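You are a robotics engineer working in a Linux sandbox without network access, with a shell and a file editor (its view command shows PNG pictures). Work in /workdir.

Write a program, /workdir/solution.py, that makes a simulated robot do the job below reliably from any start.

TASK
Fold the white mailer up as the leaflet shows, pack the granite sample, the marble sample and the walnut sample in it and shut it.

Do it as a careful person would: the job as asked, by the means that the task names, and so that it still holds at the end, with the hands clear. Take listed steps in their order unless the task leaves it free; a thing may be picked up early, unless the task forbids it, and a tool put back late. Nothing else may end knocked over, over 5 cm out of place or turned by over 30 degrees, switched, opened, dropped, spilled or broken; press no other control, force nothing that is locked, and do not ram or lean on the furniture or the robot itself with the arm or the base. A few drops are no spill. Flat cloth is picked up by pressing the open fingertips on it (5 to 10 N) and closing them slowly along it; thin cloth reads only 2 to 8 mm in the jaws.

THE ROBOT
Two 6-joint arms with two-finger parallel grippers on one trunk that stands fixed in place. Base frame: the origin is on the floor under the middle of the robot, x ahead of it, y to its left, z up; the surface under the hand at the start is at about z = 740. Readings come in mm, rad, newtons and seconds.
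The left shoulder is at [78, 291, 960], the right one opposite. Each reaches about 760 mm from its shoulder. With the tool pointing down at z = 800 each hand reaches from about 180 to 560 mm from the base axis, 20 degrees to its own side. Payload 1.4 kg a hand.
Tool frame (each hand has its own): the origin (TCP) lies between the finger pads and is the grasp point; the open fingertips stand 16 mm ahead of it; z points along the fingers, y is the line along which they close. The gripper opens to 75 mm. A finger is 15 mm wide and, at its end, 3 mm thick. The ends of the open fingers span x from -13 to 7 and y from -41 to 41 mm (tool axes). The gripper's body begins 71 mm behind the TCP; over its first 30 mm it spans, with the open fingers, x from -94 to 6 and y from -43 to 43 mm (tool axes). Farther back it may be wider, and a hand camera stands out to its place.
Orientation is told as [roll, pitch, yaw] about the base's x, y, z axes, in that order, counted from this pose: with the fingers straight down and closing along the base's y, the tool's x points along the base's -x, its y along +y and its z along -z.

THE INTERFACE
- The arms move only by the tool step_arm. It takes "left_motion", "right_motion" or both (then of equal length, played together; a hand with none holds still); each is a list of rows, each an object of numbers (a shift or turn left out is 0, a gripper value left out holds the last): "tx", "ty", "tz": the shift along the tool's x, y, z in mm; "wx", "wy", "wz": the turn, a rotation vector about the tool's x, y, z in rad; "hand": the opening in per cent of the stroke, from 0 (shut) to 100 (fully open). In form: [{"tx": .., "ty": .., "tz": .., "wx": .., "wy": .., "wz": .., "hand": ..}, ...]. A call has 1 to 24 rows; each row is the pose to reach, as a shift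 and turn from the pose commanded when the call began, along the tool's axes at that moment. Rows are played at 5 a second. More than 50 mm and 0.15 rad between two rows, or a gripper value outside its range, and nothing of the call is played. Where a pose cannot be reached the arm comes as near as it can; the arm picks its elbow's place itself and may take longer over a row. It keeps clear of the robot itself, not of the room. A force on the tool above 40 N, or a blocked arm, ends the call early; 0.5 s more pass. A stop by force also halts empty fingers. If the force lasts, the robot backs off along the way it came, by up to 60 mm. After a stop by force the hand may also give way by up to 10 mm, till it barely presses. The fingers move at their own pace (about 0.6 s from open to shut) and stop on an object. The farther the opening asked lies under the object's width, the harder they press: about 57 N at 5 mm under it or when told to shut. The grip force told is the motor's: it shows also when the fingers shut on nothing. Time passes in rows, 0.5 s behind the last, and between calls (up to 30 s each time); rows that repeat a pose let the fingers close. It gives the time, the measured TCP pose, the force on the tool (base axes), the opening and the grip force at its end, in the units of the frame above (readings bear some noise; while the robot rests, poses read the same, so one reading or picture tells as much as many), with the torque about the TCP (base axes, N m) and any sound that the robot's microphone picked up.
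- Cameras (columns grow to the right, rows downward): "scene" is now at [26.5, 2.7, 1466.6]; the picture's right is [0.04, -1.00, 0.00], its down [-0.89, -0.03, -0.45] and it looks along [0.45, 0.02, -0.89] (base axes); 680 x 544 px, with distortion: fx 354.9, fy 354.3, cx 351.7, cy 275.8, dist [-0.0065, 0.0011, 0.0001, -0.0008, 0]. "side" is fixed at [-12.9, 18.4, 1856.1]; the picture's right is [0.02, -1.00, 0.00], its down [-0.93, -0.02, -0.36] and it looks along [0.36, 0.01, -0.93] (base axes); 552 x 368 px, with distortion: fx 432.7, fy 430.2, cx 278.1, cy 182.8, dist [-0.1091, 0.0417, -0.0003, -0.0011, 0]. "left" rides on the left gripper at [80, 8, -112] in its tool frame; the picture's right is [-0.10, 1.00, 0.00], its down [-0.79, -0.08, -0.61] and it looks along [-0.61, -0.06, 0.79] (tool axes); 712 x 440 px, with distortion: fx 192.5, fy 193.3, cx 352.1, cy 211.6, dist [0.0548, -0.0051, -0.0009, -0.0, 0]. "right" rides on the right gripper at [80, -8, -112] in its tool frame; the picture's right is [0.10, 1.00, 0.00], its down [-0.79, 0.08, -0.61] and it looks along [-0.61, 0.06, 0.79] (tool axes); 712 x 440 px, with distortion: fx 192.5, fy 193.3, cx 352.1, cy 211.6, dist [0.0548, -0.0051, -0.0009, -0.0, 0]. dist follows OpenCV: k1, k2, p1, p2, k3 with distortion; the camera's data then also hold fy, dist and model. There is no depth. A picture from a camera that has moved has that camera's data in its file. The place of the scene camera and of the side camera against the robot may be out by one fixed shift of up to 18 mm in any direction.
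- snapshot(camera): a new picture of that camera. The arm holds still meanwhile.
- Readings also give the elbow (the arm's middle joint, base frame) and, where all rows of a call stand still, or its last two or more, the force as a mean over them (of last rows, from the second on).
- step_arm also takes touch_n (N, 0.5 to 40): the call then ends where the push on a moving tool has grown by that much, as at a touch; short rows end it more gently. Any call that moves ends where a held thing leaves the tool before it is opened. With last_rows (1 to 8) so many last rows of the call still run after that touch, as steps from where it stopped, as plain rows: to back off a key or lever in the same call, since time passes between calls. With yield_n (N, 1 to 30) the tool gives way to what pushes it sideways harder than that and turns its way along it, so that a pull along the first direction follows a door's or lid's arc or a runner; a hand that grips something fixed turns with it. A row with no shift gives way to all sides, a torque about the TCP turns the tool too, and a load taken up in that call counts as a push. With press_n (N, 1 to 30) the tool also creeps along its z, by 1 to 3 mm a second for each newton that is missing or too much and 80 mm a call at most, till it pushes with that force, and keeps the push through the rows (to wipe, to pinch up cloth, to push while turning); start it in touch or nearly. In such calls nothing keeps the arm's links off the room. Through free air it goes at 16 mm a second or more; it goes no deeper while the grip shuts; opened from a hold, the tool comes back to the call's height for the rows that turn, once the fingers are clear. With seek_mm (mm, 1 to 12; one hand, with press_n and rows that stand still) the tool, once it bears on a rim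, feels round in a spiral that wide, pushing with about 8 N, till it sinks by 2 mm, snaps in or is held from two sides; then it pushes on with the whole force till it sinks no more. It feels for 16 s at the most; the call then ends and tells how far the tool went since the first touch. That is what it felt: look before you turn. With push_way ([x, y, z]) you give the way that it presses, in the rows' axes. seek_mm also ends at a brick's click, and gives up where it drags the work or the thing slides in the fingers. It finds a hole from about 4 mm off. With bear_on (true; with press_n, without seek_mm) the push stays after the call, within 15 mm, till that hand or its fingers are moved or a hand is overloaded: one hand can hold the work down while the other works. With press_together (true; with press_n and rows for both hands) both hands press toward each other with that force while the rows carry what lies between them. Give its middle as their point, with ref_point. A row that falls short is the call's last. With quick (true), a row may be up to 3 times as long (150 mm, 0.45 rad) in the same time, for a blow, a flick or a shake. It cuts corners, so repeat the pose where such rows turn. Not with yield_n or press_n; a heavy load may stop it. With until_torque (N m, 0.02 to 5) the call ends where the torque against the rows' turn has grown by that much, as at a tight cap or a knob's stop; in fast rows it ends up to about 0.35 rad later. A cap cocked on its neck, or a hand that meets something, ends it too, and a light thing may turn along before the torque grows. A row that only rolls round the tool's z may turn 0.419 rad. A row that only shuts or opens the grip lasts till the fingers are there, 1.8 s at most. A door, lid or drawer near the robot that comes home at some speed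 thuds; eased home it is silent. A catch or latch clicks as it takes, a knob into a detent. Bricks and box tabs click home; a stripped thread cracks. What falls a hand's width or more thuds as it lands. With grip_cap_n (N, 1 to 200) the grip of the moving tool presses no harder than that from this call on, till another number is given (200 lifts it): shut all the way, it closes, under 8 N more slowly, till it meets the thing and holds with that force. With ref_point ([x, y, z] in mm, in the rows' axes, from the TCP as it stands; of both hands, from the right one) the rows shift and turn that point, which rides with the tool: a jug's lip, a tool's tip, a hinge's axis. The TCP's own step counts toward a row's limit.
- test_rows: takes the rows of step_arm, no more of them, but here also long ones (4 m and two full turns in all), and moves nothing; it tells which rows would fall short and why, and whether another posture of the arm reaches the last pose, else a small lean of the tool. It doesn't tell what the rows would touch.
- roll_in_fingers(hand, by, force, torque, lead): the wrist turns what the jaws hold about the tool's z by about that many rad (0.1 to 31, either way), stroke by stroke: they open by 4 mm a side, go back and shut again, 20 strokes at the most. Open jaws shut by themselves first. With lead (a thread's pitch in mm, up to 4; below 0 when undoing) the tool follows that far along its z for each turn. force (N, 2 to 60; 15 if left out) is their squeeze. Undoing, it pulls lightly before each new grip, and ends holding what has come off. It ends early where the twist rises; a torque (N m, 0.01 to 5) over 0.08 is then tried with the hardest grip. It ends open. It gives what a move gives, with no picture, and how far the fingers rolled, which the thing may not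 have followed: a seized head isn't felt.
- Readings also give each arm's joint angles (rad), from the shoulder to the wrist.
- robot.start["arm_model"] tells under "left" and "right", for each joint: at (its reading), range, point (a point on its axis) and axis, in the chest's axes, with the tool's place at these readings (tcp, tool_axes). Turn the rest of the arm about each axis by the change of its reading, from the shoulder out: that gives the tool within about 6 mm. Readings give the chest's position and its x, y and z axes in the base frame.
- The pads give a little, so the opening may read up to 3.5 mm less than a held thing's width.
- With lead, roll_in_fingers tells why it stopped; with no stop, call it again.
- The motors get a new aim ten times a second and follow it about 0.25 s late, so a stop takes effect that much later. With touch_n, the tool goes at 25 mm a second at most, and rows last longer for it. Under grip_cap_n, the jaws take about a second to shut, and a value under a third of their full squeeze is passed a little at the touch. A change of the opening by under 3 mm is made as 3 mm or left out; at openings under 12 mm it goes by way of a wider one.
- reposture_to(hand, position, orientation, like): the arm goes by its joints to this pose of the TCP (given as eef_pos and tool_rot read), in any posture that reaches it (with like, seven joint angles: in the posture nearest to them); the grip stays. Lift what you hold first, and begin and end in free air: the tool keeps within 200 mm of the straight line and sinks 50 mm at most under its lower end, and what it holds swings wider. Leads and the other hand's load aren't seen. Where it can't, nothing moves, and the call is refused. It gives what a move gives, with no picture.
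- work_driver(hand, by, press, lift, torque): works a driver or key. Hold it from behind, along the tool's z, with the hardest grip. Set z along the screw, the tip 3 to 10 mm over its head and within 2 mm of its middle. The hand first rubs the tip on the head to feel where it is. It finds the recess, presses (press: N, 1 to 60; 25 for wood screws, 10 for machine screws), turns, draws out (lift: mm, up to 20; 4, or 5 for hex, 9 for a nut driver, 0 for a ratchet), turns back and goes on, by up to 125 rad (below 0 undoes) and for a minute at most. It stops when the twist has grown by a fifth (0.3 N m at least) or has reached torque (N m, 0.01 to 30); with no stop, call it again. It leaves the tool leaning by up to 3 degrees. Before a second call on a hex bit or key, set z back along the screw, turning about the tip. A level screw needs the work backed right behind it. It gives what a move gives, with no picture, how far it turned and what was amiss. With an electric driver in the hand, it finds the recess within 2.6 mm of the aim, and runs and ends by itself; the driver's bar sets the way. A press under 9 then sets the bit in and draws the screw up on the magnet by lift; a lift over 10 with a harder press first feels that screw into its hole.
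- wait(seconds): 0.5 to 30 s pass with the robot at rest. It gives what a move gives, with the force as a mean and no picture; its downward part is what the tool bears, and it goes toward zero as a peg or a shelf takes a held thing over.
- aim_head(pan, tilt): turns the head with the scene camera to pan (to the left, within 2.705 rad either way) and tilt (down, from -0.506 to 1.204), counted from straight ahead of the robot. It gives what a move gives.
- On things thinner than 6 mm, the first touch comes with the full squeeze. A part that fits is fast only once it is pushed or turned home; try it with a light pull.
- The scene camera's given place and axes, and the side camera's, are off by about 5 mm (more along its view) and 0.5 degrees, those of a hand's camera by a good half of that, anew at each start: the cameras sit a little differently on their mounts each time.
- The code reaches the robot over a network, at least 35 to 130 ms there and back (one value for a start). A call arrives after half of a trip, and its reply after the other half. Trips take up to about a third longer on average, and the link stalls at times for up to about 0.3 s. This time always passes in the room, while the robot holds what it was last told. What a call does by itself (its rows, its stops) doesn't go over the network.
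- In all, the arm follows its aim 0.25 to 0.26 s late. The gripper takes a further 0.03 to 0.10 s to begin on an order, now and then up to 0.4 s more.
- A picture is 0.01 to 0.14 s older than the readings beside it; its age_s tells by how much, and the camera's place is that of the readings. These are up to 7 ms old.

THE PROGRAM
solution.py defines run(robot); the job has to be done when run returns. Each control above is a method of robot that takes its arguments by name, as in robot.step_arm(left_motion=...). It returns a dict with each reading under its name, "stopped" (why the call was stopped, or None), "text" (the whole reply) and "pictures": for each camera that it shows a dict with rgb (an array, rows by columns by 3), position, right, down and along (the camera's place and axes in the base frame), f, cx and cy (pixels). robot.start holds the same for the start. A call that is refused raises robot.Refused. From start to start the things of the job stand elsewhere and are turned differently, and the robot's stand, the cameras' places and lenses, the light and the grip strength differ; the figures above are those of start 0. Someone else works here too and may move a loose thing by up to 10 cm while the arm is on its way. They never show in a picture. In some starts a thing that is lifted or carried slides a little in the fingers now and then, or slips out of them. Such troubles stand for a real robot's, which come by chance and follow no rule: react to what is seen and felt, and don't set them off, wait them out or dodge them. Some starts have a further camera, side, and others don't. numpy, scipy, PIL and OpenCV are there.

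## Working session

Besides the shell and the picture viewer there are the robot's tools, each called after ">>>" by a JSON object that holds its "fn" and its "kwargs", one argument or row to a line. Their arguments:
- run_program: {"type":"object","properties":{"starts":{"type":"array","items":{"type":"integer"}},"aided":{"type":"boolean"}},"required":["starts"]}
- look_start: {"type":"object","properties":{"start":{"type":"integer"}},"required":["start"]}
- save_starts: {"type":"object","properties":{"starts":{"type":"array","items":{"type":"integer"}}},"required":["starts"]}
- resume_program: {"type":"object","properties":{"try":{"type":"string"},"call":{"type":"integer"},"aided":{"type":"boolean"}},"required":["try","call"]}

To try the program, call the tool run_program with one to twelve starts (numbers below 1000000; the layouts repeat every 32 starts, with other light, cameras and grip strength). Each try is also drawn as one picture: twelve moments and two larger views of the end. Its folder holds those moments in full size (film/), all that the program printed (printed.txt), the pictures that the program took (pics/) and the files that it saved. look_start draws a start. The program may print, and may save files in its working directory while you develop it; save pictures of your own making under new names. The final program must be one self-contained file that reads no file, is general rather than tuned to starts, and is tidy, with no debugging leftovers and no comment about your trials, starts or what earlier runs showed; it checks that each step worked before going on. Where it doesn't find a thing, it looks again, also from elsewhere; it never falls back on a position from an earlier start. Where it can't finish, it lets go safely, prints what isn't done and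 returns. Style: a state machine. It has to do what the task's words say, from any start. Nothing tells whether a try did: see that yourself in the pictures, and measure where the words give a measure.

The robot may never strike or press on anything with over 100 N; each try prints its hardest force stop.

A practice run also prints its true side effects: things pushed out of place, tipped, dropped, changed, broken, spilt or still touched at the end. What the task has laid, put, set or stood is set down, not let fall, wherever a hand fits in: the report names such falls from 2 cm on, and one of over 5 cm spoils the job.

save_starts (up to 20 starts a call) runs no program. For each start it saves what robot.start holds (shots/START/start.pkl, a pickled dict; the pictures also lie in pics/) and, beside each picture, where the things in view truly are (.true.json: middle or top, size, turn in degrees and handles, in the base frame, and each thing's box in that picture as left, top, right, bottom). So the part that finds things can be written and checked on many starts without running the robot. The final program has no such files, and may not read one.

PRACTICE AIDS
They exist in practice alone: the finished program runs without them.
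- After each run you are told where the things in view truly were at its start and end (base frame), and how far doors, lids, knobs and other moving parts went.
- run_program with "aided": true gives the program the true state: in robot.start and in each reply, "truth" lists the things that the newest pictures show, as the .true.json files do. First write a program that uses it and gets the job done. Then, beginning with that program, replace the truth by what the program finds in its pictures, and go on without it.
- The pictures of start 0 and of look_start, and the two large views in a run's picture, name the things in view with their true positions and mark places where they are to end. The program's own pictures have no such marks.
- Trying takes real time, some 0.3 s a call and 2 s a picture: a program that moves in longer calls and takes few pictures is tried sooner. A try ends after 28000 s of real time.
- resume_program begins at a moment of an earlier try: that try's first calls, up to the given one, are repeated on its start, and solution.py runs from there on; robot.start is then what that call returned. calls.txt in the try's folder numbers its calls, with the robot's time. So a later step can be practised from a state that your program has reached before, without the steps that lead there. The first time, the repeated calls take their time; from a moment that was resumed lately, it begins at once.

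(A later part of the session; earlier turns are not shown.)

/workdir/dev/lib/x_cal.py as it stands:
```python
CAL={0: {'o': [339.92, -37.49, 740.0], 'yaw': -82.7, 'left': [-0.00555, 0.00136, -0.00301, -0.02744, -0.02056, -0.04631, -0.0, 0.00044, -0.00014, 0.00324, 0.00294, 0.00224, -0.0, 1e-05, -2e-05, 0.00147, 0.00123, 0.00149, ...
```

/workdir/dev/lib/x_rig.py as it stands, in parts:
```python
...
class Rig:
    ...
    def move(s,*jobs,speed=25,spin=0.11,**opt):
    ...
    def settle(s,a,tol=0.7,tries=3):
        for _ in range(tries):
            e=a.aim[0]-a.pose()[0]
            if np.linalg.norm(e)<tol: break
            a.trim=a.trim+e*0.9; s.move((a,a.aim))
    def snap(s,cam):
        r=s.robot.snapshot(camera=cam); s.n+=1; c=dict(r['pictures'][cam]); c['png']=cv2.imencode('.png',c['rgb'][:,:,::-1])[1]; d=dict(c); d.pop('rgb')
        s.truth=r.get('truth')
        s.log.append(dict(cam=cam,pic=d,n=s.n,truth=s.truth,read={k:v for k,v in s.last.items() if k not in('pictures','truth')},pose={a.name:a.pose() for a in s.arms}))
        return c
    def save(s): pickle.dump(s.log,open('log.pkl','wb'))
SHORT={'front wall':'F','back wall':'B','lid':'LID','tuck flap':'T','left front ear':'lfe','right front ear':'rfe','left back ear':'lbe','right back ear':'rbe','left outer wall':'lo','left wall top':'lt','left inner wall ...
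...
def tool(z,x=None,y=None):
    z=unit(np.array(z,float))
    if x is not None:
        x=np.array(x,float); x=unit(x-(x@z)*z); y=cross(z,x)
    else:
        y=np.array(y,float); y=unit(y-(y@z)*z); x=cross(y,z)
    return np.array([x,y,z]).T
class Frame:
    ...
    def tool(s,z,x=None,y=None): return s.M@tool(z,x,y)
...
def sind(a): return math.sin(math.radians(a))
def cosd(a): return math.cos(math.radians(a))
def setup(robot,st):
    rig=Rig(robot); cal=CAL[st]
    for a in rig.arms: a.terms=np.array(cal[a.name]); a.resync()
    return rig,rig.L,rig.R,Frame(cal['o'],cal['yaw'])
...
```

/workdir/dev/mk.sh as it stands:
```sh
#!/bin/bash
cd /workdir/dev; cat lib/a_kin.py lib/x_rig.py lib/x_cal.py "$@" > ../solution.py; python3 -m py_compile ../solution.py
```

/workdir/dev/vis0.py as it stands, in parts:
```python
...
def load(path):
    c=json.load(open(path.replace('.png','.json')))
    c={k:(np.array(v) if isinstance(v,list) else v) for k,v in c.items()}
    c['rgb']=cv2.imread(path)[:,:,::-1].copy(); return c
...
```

View /workdir/start0/pics/000_scene.png

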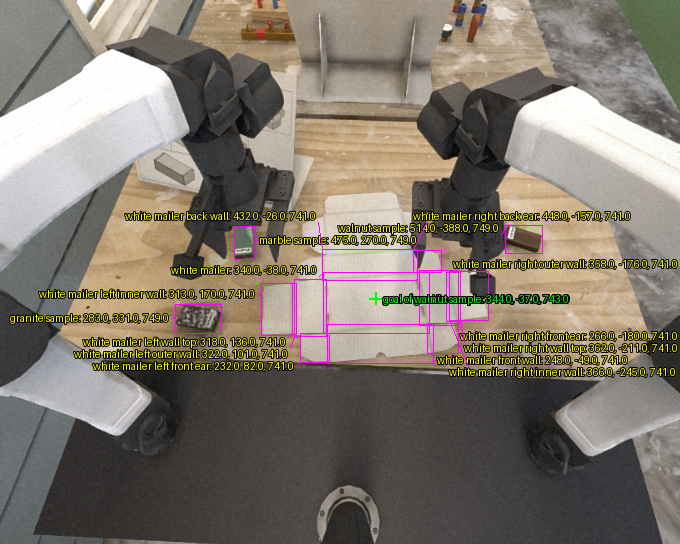

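```bash
cd /workdir; cat dev/fit0.py; cat dev/fit2.py | head -120; cat dev/vis0.py; ls view shots/0 shots/0/pics; cat dev/tab.py; python3 dev/tab.py
```

```text
import numpy as np, cv2, pickle, sys
sys.path.insert(0,'/workdir/dev')
from exp_base import *
from vis0 import project, rect
from scipy.ndimage import map_coordinates
HALF=[(0,-115),(7,-118),(10,-124.5),(105,-124.5),(105,-122.5),(141,-121),(164,-109),(164,-69),(160,-65),(108,-63.5),(108,-62),(174,-62),(174,-58.5),(241.5,-56),(241.5,56),(174,58.5),(174,62),(108,62),(108,63.5),(160,65),(164,69),(164,109),(141,121),(105,122.5),(100,124.5),(100,128),(115,132),(130,144),(143,161),(152,180),(152,218),(99,236),(99,245),(93,245),(93,286),(88,297),(76,302),(0,302)]
def outline(half=HALF):
    h=np.array(half,float); return np.vstack([h,(h*[-1,1])[-2:0:-1]])
def samples(poly,step=5):
    P=[];N=[];I=[]
    for i in range(len(poly)):
        a,b=poly[i],poly[(i+1)%len(poly)]; L=np.linalg.norm(b-a)
        if L<8: continue
        n=max(1,int(L/step)); t=(b-a)/L
        for k in range(n):
            p=a+(b-a)*(k+.5)/n
            if 105<abs(p[0])<168 and 58<abs(p[1])<68: continue
            P.append([*p,3]);N.append([t[1],-t[0],0]);I.append((i,(k+.5)/n))
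    return np.array(P),np.array(N),np.array(I)
def white(rgb):
    f=rgb.astype(np.float32); return cv2.GaussianBlur(np.log(f[...,2]+8)*2-np.log(f[...,0]+8),(0,0),0.7)
def getpic(e):
    c=dict(e['pic']); c['rgb']=cv2.imdecode(c['png'],1)[:,:,::-1].copy(); return c
def boxpose(log):
    ref={'back wall':(0,93),'front wall':(0,-93),'left inner wall':(-209.2,0),'right inner wall':(209.2,0),'left outer wall':(-140.1,0),'right outer wall':(140.1,0),'lid':(0,184.5),'left wall top':(-175,0),'right wall top':(175,0),'left back ear':(-132.4,91.8),'right back ear':(132.4,91.8),'left front ear':(-132.4,-91.8),'right front ear':(132.4,-91.8)}
    T={t['name'][13:]:t['centre'][:2] for e in log for t in e['truth'] if t['name'][13:] in ref and 'mailer' in t['name']}
    A=np.array([ref[k] for k in T]);B=np.array([T[k] for k in T])
    a=A-A.mean(0);b=B-B.mean(0); th=np.arctan2((a[:,0]*b[:,1]-a[:,1]*b[:,0]).sum(),(a*b).sum())
    R=rv([0,0,th]); return np.r_[B.mean(0)-R[:2,:2]@A.mean(0),740],R
def moved(c,x,piv=None):
    d=dict(c); R=rv(x[3:]); piv=c['position'] if piv is None else piv
    d['position']=piv+R@(c['position']-piv)+x[:3]
    for k in('right','down','along'): d[k]=R@c[k]
    return d
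def search(W,uv,nv,rng,gray):
    s=np.arange(-rng-2,rng+2.01,0.5); pts=uv[:,None]+s[None,:,None]*nv[:,None]
    v=map_coordinates(W,[pts[...,1],pts[...,0]],order=1,mode='nearest')
    g=map_coordinates(gray,[pts[...,1],pts[...,0]],order=1,mode='nearest')
    d=v[:,:-4]-v[:,4:]; s=s[2:-2]
    return s,d,g
def fit(c,P,N,piv,rngs=(30,20,12,8,5,3,2,2),prior=(15,0.08)):
    W=white(c['rgb']); gray=cv2.GaussianBlur(c['rgb'].max(2).astype(np.float32),(0,0),1); H_,W_=W.shape
    dark=cv2.dilate(cv2.morphologyEx((gray<75).astype(np.uint8),cv2.MORPH_OPEN,np.ones((6,6))),np.ones((9,9)))
    x=np.zeros(6)
    for rng in rngs:
        d=moved(c,x,piv); uv=project(d,P); T=np.cross(N,[0,0,1]); tv=project(d,P+T)-uv; nv=np.c_[tv[:,1],-tv[:,0]]; nv/=np.linalg.norm(nv,axis=1)[:,None]+1e-9
        nv*=np.sign(((project(d,P+N)-uv)*nv).sum(1))[:,None]
        ok=(uv[:,0]>4)&(uv[:,0]<W_-4)&(uv[:,1]>4)&(uv[:,1]<H_-4)&((P-d['position'])@d['along']>40)
        idx=np.where(ok)[0]
        s,dd,g=search(W,uv[idx],nv[idx],rng,gray)
        pts=uv[idx][:,None]+s[None,:,None]*nv[idx][:,None]
        dk=map_coordinates(dark,[pts[...,1],pts[...,0]],order=0,mode='nearest')
        dd=np.where(dk>0,0,dd); sc=np.minimum(dd,0.35+0.1*dd)*np.exp(-0.3*(s/rng)**2)
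        k=sc.argmax(1); r=np.arange(len(k)); good=dd[r,k]>0.1
        k=np.clip(k,1,len(s)-2); den=dd[r,k-1]-2*dd[r,k]+dd[r,k+1]; off=s[k]+np.clip(np.where(den<0,0.25*(dd[r,k-1]-dd[r,k+1])/np.minimum(den,-1e-6),0),-.5,.5)
        idx=idx[good]; tgt=uv[idx]+off[good,None]*nv[idx]; n=nv[idx]
        for it in range(6):
            f=lambda x:((project(moved(c,x,piv),P[idx])-tgt)*n).sum(1)
            r0=f(x); J=np.stack([(f(x+e)-r0)/e.sum() for e in np.diag([.1]*3+[1e-3]*3)],1)
            w=1/(1+(r0/max(0.5,rng/(2+it)))**2); Pr=np.diag([1/prior[0]**2]*3+[1/prior[1]**2]*3)*max(1,rng/3)**2
            A=J.T@(J*w[:,None])+Pr; x=x-np.linalg.solve(A,J.T@(w*r0)+Pr@x)
    return x,idx,r0,A,ok.sum(),tgt
if __name__=='__main__':
    P0,N0,I=samples(outline())
    out={}
    for st in (0,12,14):
        log=pickle.load(open(f'/workdir/runs/005_start{st}/log.pkl','rb')); o,Rb=boxpose(log); P=P0@Rb.T+o; N=N0@Rb.T
        for i,e in enumerate(log):
            c=getpic(e); h=e['cam']
            piv=np.array(e['read'][h+'_eef_pos']) if h!='scene' else c['position']
            x,idx,r,A,nv,tgt=fit(c,P,N,piv)
            inl=(abs(r)<1.5).sum()
            out[st,i]=dict(x=x,idx=idx,r=r,A=A,nv=nv,inl=inl,tgt=tgt)
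            if st==0 or i%5==0: print(st,i,h,x[:3].round(1),np.degrees(x[3:]).round(1),inl,nv,np.median(abs(r)).round(2))
    pickle.dump(out,open('/workdir/dev/fits0.pkl','wb'))
from fit0 import *
from scipy.optimize import least_squares
PT=np.array([[60,300,919],[80,300,960],[80,300,1224],[325,300,1284],[399,300,1284],[399,300,1284.]]); Q0=np.array([0,0,np.pi/2,0,np.pi/2,0])
def fk(h,q):
    s=1 if h=='left' else -1
    AX=np.array([[0,0,-s],[0,1,0],[0,1,0],[0,1,0],[0,0,s],[-s,0,0.]]); R=np.eye(3);t=np.zeros(3);pts=[];axs=[]
    for a,p,d in zip(AX,PT*[1,s,1],q-Q0):
        pts.append(R@p+t);axs.append(R@a); Ri=rv(a*d); t=R@(p-Ri@p)+t; R=R@Ri
    return R@[565.3,300*s,1240]+t,R@np.array([[0,0,1],[0,1,0],[-1,0,0.]]),np.array(pts),np.array(axs)
def grav(h,q):
    p,R,pts,axs=fk(h,q)
    coms=[pts[0],(pts[1]+pts[2])/2,(pts[2]+pts[3])/2,(pts[3]+pts[4])/2,pts[4]+R[:,2]*20,p+R@[-35,0,-90]]; m=[.1,1.47,.98,.47,.4,.75]
    return np.array([sum(np.cross(coms[k]-pts[j],[0,0,-9.81e-3*m[k]])@axs[j] for k in range(j,6)) for j in range(6)])
if __name__=='__main__':
  F=pickle.load(open('fits0.pkl','rb'))
  for st in (0,12,14):
    log=pickle.load(open(f'/workdir/runs/005_start{st}/log.pkl','rb'))
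    for h in('left','right'):
        D=[];prev=None
        for i,e in enumerate(log):
            if e['cam']!=h: continue
            q=np.delete(np.array(e['read'][h+'_joint angles']),2); p,R,pts,axs=fk(h,q); f=F[st,i]
            dirn=np.sign(q-prev) if prev is not None else np.zeros(6); prev=q
            J=np.vstack([np.cross(axs,p-pts).T,axs.T]); Jc=np.block([[R,np.zeros((3,3))],[np.zeros((3,3)),R]])
            Jb=np.eye(6); Jb[:3,3:]=np.cross(np.eye(3),p-pts[0]).T
            g=grav(h,q)
            if f['inl']<110: continue
            C=np.linalg.inv(f['A'])*1.0+np.diag([.3**2]*3+[.001**2]*3); L=np.linalg.cholesky(np.linalg.inv(C)).T
            D.append(dict(x=f['x'],L=L,off=J,cam=Jc,base=Jb,g=J*g,sg=J*np.tanh(g/0.05),dirn=J*dirn,lin=J*(q-Q0),err=np.linalg.norm(p-e['read'][h+'_eef_pos'])))
        pri=dict(off=[.05]*6,cam=[4]*3+[.01]*3,base=[5]*3+[.02]*3,g=[.02]*6,sg=[.02]*6,dirn=[.02]*6,lin=[.02]*6)
        for keys in (['off','cam'],['off','cam','base'],['off','cam','g'],['off','cam','sg'],['off','cam','dirn'],['off','cam','lin'],['off','cam','g','sg','dirn','base']):
            M=[np.hstack([d[k] for k in keys]) for d in D]; A=np.vstack([d['L']@m for d,m in zip(D,M)]); b=np.concatenate([d['L']@d['x'] for d in D]); pr=np.concatenate([pri[k] for k in keys])
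            th=np.linalg.solve(A.T@A+np.diag(1/pr**2),A.T@b); r=np.array([d['x']-m@th for d,m in zip(D,M)])
            print(st,h,'+'.join(keys).ljust(24),'chi %.2f'%np.sqrt(((A@th-b)**2).mean()),r[:,:3].std(0),np.degrees(r[:,3:].std(0)),np.degrees(th[12:18]) if len(keys)==3 else np.degrees(th[:6]))
import numpy as np, cv2, json
def load(path):
    c=json.load(open(path.replace('.png','.json')))
    c={k:(np.array(v) if isinstance(v,list) else v) for k,v in c.items()}
    c['rgb']=cv2.imread(path)[:,:,::-1].copy(); return c
def project(c,P):
    d=np.asarray(P,float)-c['position']
    z=d@c['along']; z=np.where(z<1,1,z); x=d@c['right']/z; y=d@c['down']/z
    k1,k2,p1,p2,k3=c.get('dist',np.zeros(5)); r2=np.minimum(x*x+y*y,6); g=1+k1*r2+k2*r2*r2+k3*r2**3
    u=x*g+2*p1*x*y+p2*(r2+2*x*x); v=y*g+p1*(r2+2*y*y)+2*p2*x*y
    return np.stack([c['f']*u+c['cx'],c.get('fy',c['f'])*v+c['cy']],-1)
def rect(c,o,ex,ey,xr,yr,s):
    xs=np.arange(xr[0],xr[1],1/s); ys=np.arange(yr[1],yr[0],-1/s)
    X,Y=np.meshgrid(xs,ys); P=np.array(o)+X[...,None]*ex+Y[...,None]*ey
    uv=project(c,P).astype(np.float32)
    return cv2.remap(c['rgb'],uv[...,0],uv[...,1],cv2.INTER_CUBIC)
shots/0:
pics
start.pkl

shots/0/pics:
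000_left.json
000_left.png
000_left.true.json
000_right.json
000_right.png
000_right.true.json
000_scene.json
000_scene.png
000_scene.true.json
000_side.json
000_side.png
000_side.true.json

view:
a.png
b.png
m.png
m2.png
import sys; sys.path.insert(0,'/workdir/dev')
from vis0 import *
out=[]
for s in range(22):
    c=load(f'/workdir/shots/{s}/pics/000_side.png')
    im=rect(c,[0,0,740],np.array([0,-1.,0]),np.array([1.,0,0]),(-700,700),(50,1000),0.28)
    for x in range(100,1000,100): cv2.line(im,(0,int((1000-x)*.28)),(im.shape[1],int((1000-x)*.28)),(255,0,0) if x==400 else (0,90,255),1) if x in(200,400,600) else None
    cv2.line(im,(196,0),(196,300),(255,0,0),1); cv2.putText(im,str(s),(3,20),0,0.7,(255,255,0),2); out.append(im)
out+=[out[0]*0]*3
cv2.imwrite('/workdir/view/a.png',np.vstack([np.hstack(out[i:i+5]) for i in range(0,25,5)])[:,:,::-1])
```

View /workdir/view/a.png

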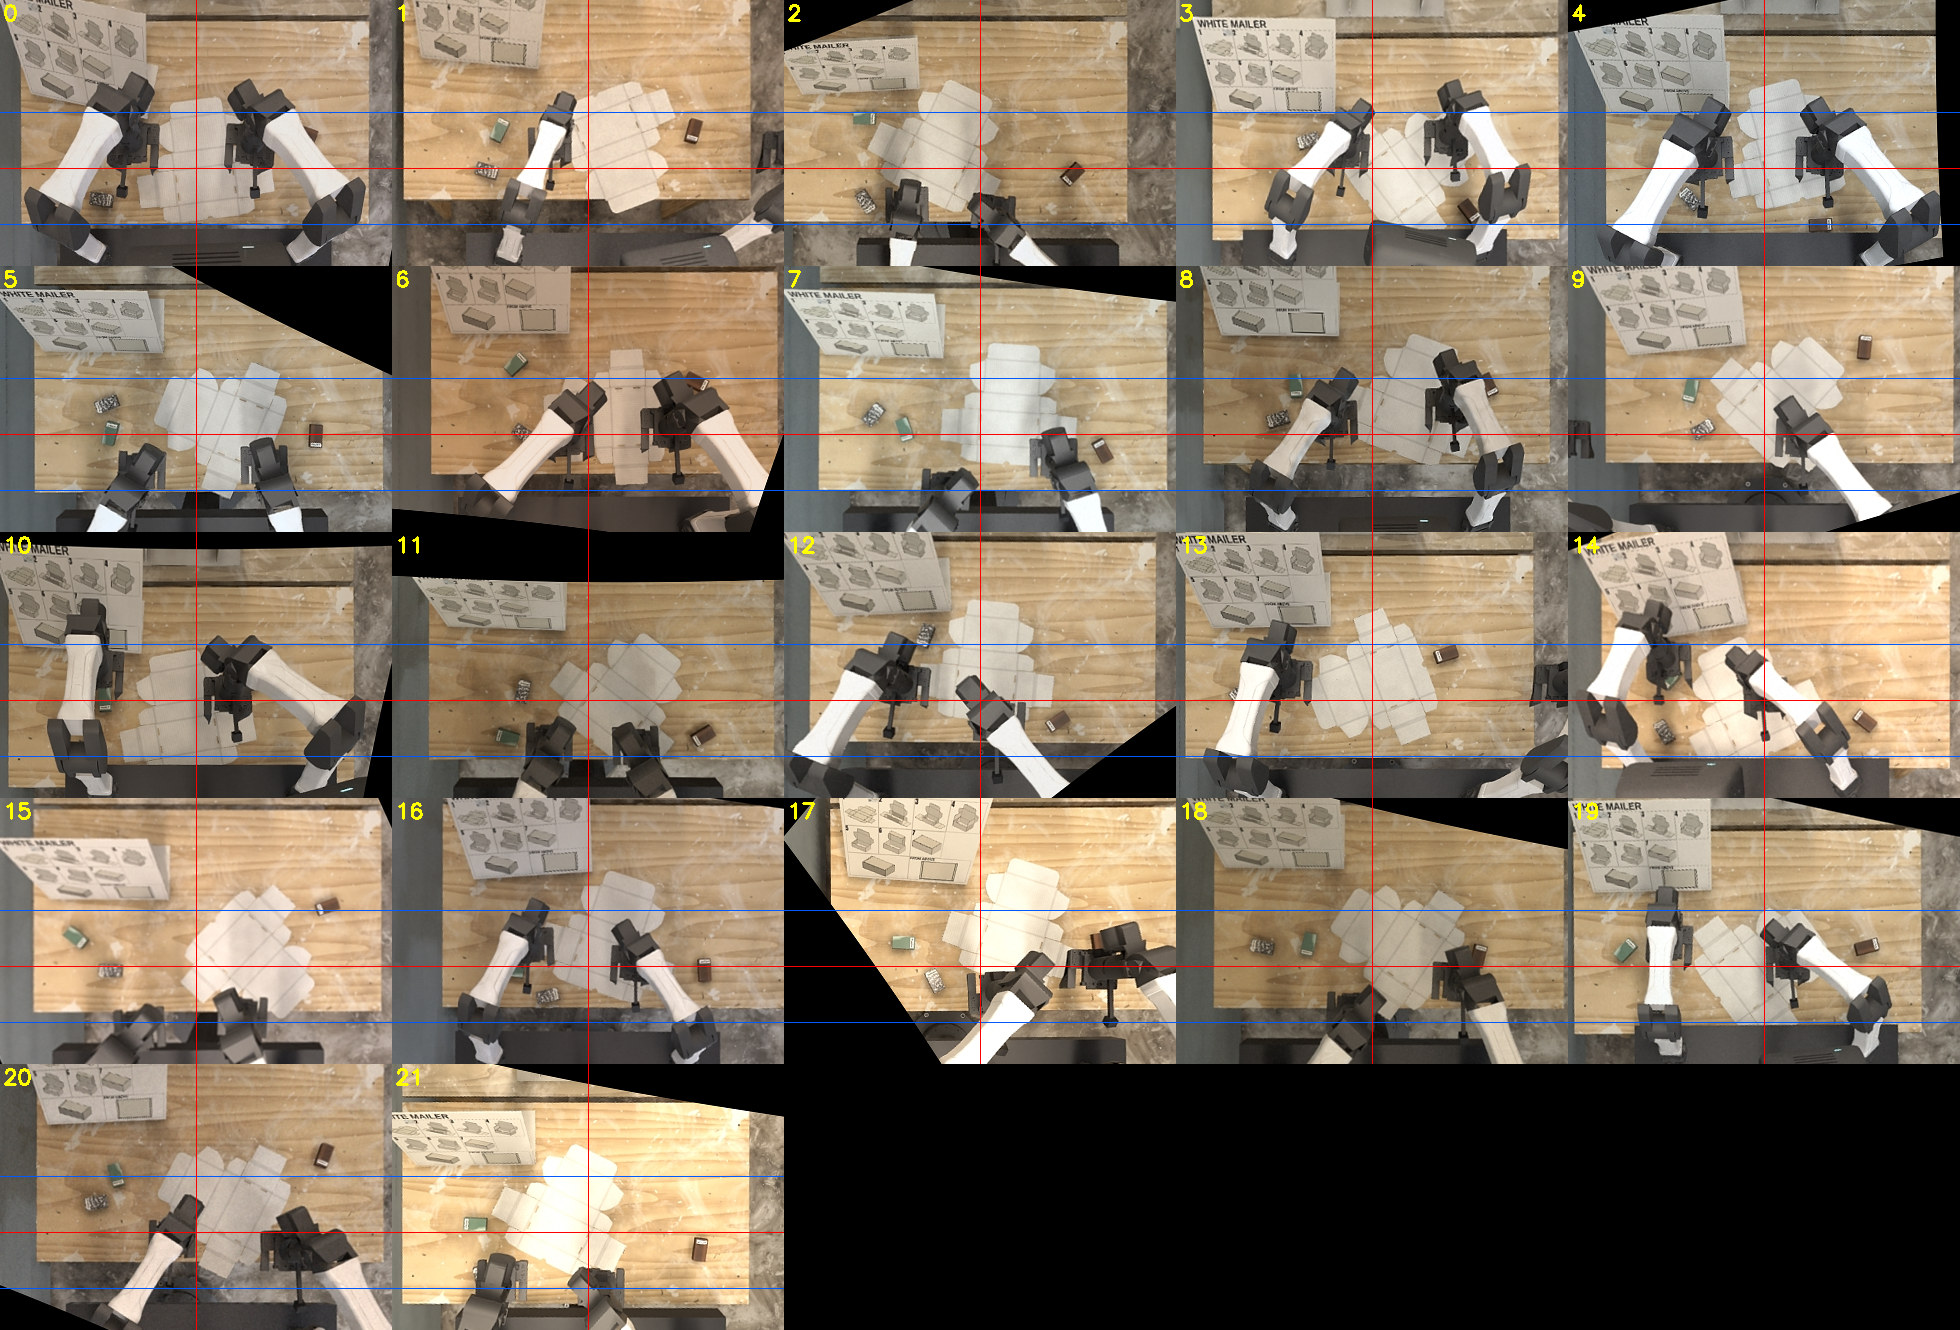

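```bash
cd /workdir; ls runs/010_start0 runs/010_start0/film runs/009_start0; cat runs/010_start0/printed.txt | head -40; python3 - <<'E'
import json
t=json.load(open('/workdir/shots/0/pics/000_scene.true.json'))
print(json.dumps(t)[:3000])
E
```

```text
runs/009_start0:
calls.txt
film
film.png
log.pkl
pics
printed.txt
solution.py

runs/010_start0:
calls.txt
film
film.png
log.pkl
pics
printed.txt
solution.py

runs/010_start0/film:
00_0s.png
01_0s.png
02_6s.png
03_6s.png
04_9s.png
05_9s.png
06_14s.png
07_14s.png
08_19s.png
09_19s.png
10_19s.png
11_19s.png
[-1.  -0.6 10.2]
[-5.2 -7.2 14.8] [ 82.1 -24.1   4.7]
box [349.  -22.2] -83.8
[-0.7  1.9  7.2]
[11] lift tip [137.1 187.5  26.4] F [-0.7  0.8  1.2] | [350.0, -22.0, 742.0] -82.0  | rw=1 | unseen rfe ro rt ri lw
Traceback (most recent call last):
  File "solution.py", line 276, in run
    back_wall(rig,L,R,B); rig.snap('right')
    ~~~~~~~~~^^^^^^^^^^^
  File "solution.py", line 263, in back_wall
    rig.move((R,[(B(128,185,28),T(40,0)),(B(120,180,12),T(33)),(B(105,170,8),T(32))]),speed=4); st('under','right')
    ~~~~~~~~^^^^^^^^^^^^^^^^^^^^^^^^^^^^^^^^^^^^^^^^^^^^^^^^^^^^^^^^^^^^^^^^^^^^^^^^^^^^^^^^^^
  File "solution.py", line 193, in move
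    if joint_room(q)<0.005: raise RuntimeError(f'unreachable {a.name} {p} {q}')
                            ^^^^^^^^^^^^^^^^^^^^^^^^^^^^^^^^^^^^^^^^^^^^^^^^^^^
RuntimeError: unreachable right [ 547.5 -131.9  767.5] None
{"time_s": 0.0, "things": [{"name": "white mailer", "centre": [340.0, -38.0, 741.0], "size": [216.0, 123.0, 3.0], "yaw": -83.0, "tilt": 0, "foot_top_z": [740.0, 743.0], "box": [323, 272, 429, 333]}, {"name": "granite sample", "centre": [283.0, 331.0, 749.0], "size": [44.0, 80.0, 18.0], "yaw": -8.0, "tilt": 0, "foot_top_z": [740.0, 758.0], "box": [175, 304, 221, 333]}, {"name": "white mailer inside", "top": [344.0, -37.0, 743.0], "size": [172.0, 96.0], "yaw": -83.0}, {"name": "marble sample", "centre": [475.0, 270.0, 749.0], "size": [44.0, 80.0, 18.0], "yaw": -80.0, "tilt": 0, "foot_top_z": [740.0, 758.0], "box": [234, 226, 255, 259]}, {"name": "walnut sample", "centre": [514.0, -388.0, 749.0], "size": [44.0, 80.0, 18.0], "yaw": 160.0, "tilt": 0, "foot_top_z": [740.0, 758.0], "box": [505, 225, 542, 253]}, {"name": "white mailer right front ear", "centre": [266.0, -180.0, 741.0], "handles": [[272.0, -202.0, 741.0]], "moves": "turns", "axis": [-0.99, -0.13, 0.0], "pivot": [260.0, -153.0, 741.0], "now": -0.0, "shut_open": [90.0, 0.0], "box": [427, 323, 458, 353]}, {"name": "white mailer right outer wall", "centre": [358.0, -176.0, 741.0], "moves": "turns", "axis": [-0.99, -0.13, 0.0], "pivot": [354.0, -145.0, 741.0], "now": 0.0, "shut_open": [90.0, 0.0], "box": [419, 270, 458, 325]}, {"name": "white mailer right wall top", "centre": [362.0, -211.0, 741.0], "moves": "turns", "axis": [-0.99, -0.13, 0.0], "pivot": [362.0, -207.0, 741.0], "now": 0.0, "shut_open": [90.0, 0.0], "box": [446, 272, 460, 321]}, {"name": "white mailer front wall", "centre": [248.0, -49.0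, 741.0], "moves": "turns", "axis": [-0.13, 0.99, 0.0], "pivot": [279.0, -45.0, 741.0], "now": 0.0, "shut_open": [90.0, 0.0], "box": [327, 324, 433, 363]}, {"name": "white mailer left inner wall", "centre": [313.0, 170.0, 741.0], "handles": [[311.0, 193.0, 741.0]], "moves": "turns", "axis": [0.99, 0.13, 0.0], "pivot": [317.0, 139.0, 741.0], "now": 0.0, "shut_open": [90.0, 0.0], "box": [261, 283, 292, 335]}, {"name": "white mailer right inner wall", "centre": [366.0, -245.0, 741.0], "handles": [[369.0, -268.0, 741.0]], "moves": "turns", "axis": [-0.99, -0.13, 0.0], "pivot": [362.0, -214.0, 741.0], "now": 0.0, "shut_open": [90.0, 0.0], "box": [449, 271, 488, 320]}, {"name": "white mailer left wall top", "centre": [318.0, 136.0, 741.0], "moves": "turns", "axis": [0.99, 0.13, 0.0], "pivot": [318.0, 132.0, 741.0], "now": 0.0, "shut_open": [90.0, 0.0], "box": [292, 283, 296, 334]}, {"name": "white mailer left outer wall", "centre": [322.0, 101.0, 741.0], "moves": "turns", "axis": [0.99, 0.13, 0.0], "pivot": [326.0, 70.0, 741.0], "now": 0.0, "shut_open": [90.0, 0.0], "box": [294, 279, 326, 336]}, {"name": "white mailer right back ear", "centre": [448.0, -157.0, 741.0], "handles": [[446.0, -180.0, 741.0]], "moves": "turns", "axis": [-0.99, -0.13, 0.0], "pivot": [446.0, -130.0, 741.0], "now": 0.0, "shut_open": [90.0, 0.0], "box": [413, 250, 441, 272]}, {"name": "white mailer left front ear", "centre": [2
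```

View /workdir/runs/009_start0/film.png

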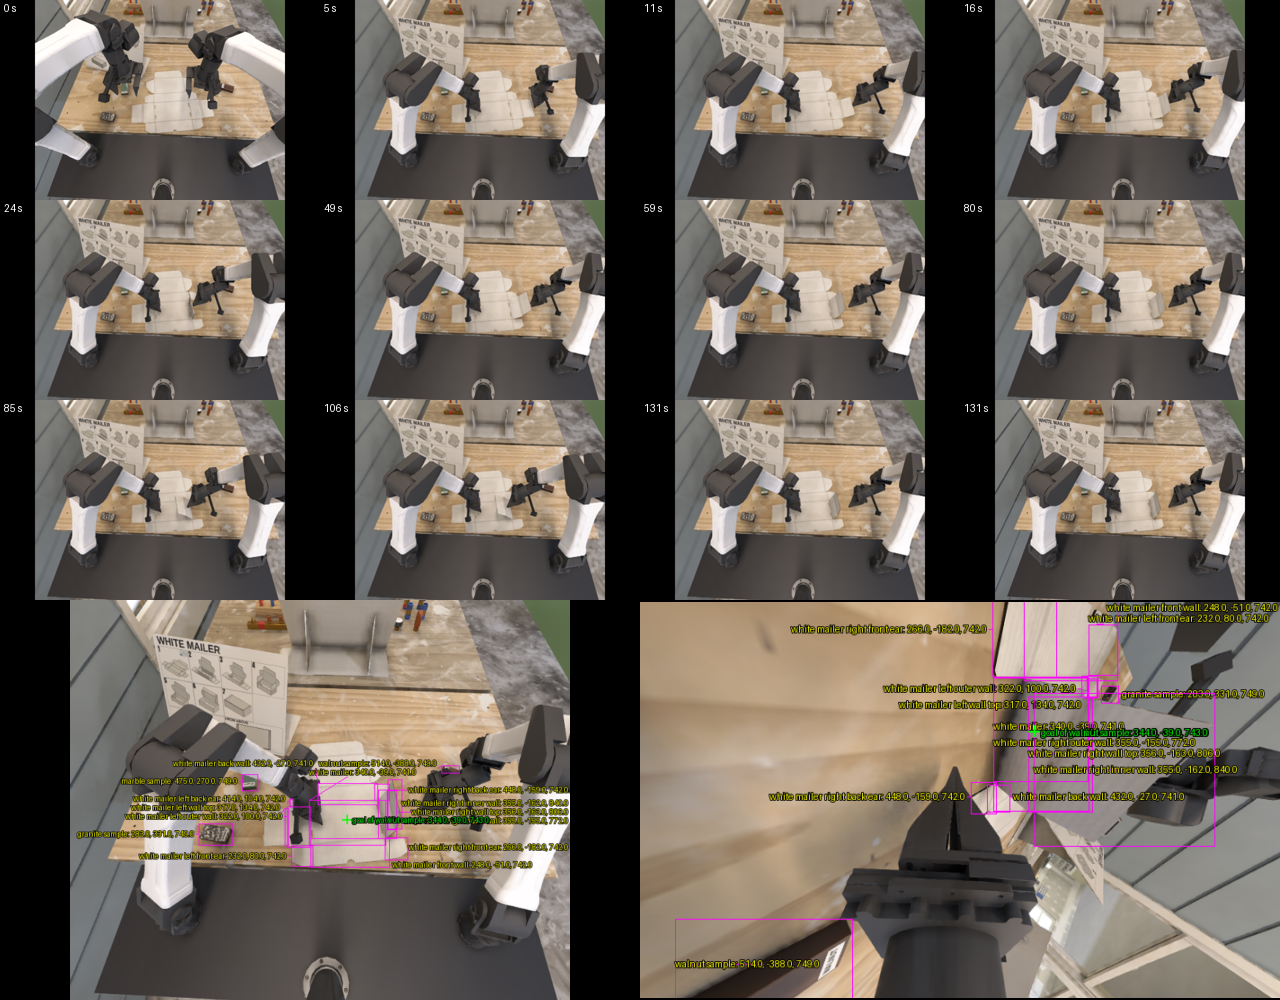

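```bash
cd /workdir; cat dev/e4.py; cat runs/009_start0/printed.txt | cut -c1-200
```

```text
def run(robot):
    rig,L,R,B=setup(robot,0)
    try:
        TL=B.tool([.45,0,-1],x=[0,-1,0]); T=lambda t:B.tool([-sind(t),0,-cosd(t)],x=[0,-1,0]); TR=T(45)
        rig.move((L,(B(-70,0,40),TL,0)),(R,(B(255,0,40),T(0),0)))
        rig.move((L,(B(-70,0,-3),TL)),(R,(B(252,0,4),T(0))),speed=10)
        rig.settle(R)
        def st(l): tell(rig,f'{l} tip {B.loc(R.pose()[0])} F {B.M.T@R.force}','right')
        rig.move((R,[(B(250,0,-1),T(0)),(B(237,0,-1),T(0)),(B(235,0,14),T(5)),(B(230,0,28),T(30)),(B(225,0,35),T(45)),(B(205,0,40),T(45))]),speed=3); st('under')
        arc=lambda r,a:(B(108+r*cosd(a),0,1.5+r*sind(a)),TR)
        rig.move((R,[arc(110,8)]),speed=8); st('back 8')
        rig.move((R,[arc(105,30),arc(100,45)]),speed=8); st('45')
        rig.move((R,[arc(105,30),arc(110,8)]),speed=8); st('back 8')
        rig.move((R,[arc(105,30),arc(100,45),arc(90,60),arc(55,75),arc(50,88)]),speed=8); st('90')
        rig.move((R,[arc(55,75),arc(80,50),arc(110,30),arc(110,8)]),speed=8); st('back 8')
        robot.wait(seconds=20); st('20 s')
        rig.move((R,[arc(100,30),arc(80,50),arc(55,75),arc(50,90),arc(50,110),arc(50,125)]),speed=8); st('125')
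        rig.move((R,[arc(50,110),arc(50,90),arc(55,70),arc(80,45),arc(110,8)]),speed=8); st('back 8')
        robot.wait(seconds=20); st('20 s')
        rig.move((R,[arc(100,30),arc(80,50),arc(55,75),arc(50,90),arc(50,110),arc(50,125)]),speed=8); st('125')
        robot.wait(seconds=20); st('20 s')
        rig.move((R,[arc(50,110),arc(50,90),arc(55,70),arc(80,45),arc(110,8)]),speed=8); st('back 8')
        robot.wait(seconds=20); st('20 s')
    finally: rig.save()
[6] under tip [212.4   0.5  34.5] F [5.5 0.3 0.9] | [340.0, -38.0, 741.0] -83.0  | ro=1 rt=28 ri=18 | unseen LID T rfe lw rw
[8] back 8 tip [224.4  -0.7  14. ] F [ 6.9 -3.6  4.5] | [340.0, -38.0, 741.0] -83.0  | rt=17 ri=11 | unseen LID T rbe lw rw
[10] 45 tip [182.2  -0.5  67.1] F [ 1.8 -2.3 -0.7] | [340.0, -38.0, 741.0] -83.0  | ro=30 rt=24 ri=13 | unseen LID T rbe lw rw
[12] back 8 tip [215.2   0.2  16.6] F [-0.8  0.5  0.3] | [340.0, -38.0, 741.0] -83.0  | ro=13 rt=13 ri=6 | unseen LID T li lw rw
[14] 90 tip [109.1   1.1  52.3] F [ 1.7 -0.2  1.5] | [340.0, -38.0, 741.0] -83.0  | ro=93 rt=12 ri=5 | unseen LID T li lw rw
[16] back 8 tip [215.6  -0.1  16. ] F [-0.2  1.   1.3] | [340.0, -38.0, 741.0] -83.0  | ro=44 rt=11 ri=5 | unseen LID T li lw rw
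[17] 20 s tip [215.6  -0.1  16. ] F [-0.2  1.   1.3] | [340.0, -38.0, 741.0] -83.0  | ro=44 rt=11 ri=5 | unseen LID T li lw rw
[19] 125 tip [79.8  0.1 41.7] F [ 1.8 -0.1  1.6] | [340.0, -39.0, 741.0] -83.0  | ro=127 rt=11 ri=5 | unseen LID T li lw rw
[21] back 8 tip [215.5   1.   16.6] F [ 0.   2.4 -1. ] | [340.0, -39.0, 741.0] -83.0  | ro=62 rt=11 ri=5 | unseen LID T li lw rw
[22] 20 s tip [215.5   1.   16.6] F [ 0.   2.4 -1. ] | [340.0, -39.0, 741.0] -83.0  | ro=62 rt=11 ri=5 | unseen LID T li lw rw
[24] 125 tip [79.9 -0.  41.6] F [ 2.7  2.6 -0.8] | [340.0, -39.0, 741.0] -83.0  | ro=128 rt=11 ri=5 | unseen LID T li lw rw
[25] 20 s tip [79.9 -0.  41.6] F [ 2.7  2.6 -0.8] | [340.0, -39.0, 741.0] -83.0  | ro=128 rt=11 ri=5 | unseen LID T li lw rw
[27] back 8 tip [215.7   0.1  16.5] F [-3.3 -3.9  2.2] | [340.0, -39.0, 741.0] -83.0  | ro=76 rt=11 ri=5 | unseen LID T li lw rw
[28] 20 s tip [215.7   0.1  16.5] F [-3.3 -3.9  2.2] | [340.0, -39.0, 741.0] -83.0  | ro=76 rt=11 ri=5 | unseen LID T li lw rw
```

```bash
cd /workdir; cat > dev/e6.py <<'E'
def which(robot):
    c=[t for t in robot.start['truth'] if t['name']=='white mailer'][0]['centre']
    return min(CAL,key=lambda k:np.hypot(*(np.array(CAL[k]['o'][:2])-c[:2])))
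def ang(rig,k,cam):
    rig.snap(cam); T={SHORT.get(t['name'][13:]):t for t in rig.truth if t['name'].startswith('white mailer')}
    return T[k]['now'] if k in T else None
def run(robot):
    rig,L,R,B=setup(robot,which(robot))
    try:
        TL=B.tool([.6,.3,-1],x=[0,-1,0]); T=lambda t:B.tool([-sind(t),0,-cosd(t)],x=[0,-1,0]); TR=T(45)
        rig.move((L,(B(-70,0,40),TL,0)),(R,(B(255,0,40),T(0),0)))
        rig.move((L,(B(-70,0,-3),TL)),(R,(B(252,0,4),T(0))),speed=10)
        rig.settle(R)
        rig.move((R,[(B(250,0,-1),T(0)),(B(233,0,-1),T(0)),(B(233,0,14),T(5)),(B(230,0,28),T(30)),(B(225,0,35),T(45)),(B(205,0,40),T(45))]),speed=3)
        arc=lambda r,a:(B(108+r*cosd(a),0,1.5+r*sind(a)),TR)
        rig.move((R,[arc(105,30),arc(100,45),arc(90,60),arc(55,75)]),speed=8)
        tot=0
        for w in (0,5,10,30,60,120):
            rig.move((R,[arc(50,90),arc(50,100)]),speed=8); a=ang(rig,'ro','right')
            for i in range(0,w,30): robot.wait(seconds=min(30,w))
            rig.move((R,[arc(50,90),arc(55,60),arc(70,35)]),speed=10); print(w,a,ang(rig,'ro','right'),rig.last['clock'])
            rig.move((R,[arc(55,60)]),speed=10)
        for pk in (110,130,150,170):
            rig.move((R,[arc(50,a) for a in range(90,pk+1,10)]),speed=8); a=ang(rig,'ro','right')
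            rig.move((R,[arc(50,a) for a in range(pk,59,-15)]+[arc(70,35)]),speed=10); print('peak',a,ang(rig,'ro','right'),rig.last['clock'])
            rig.move((R,[arc(55,60)]),speed=10)
    finally: rig.save()
E
dev/mk.sh e6.py
```

```text
(no output)
```

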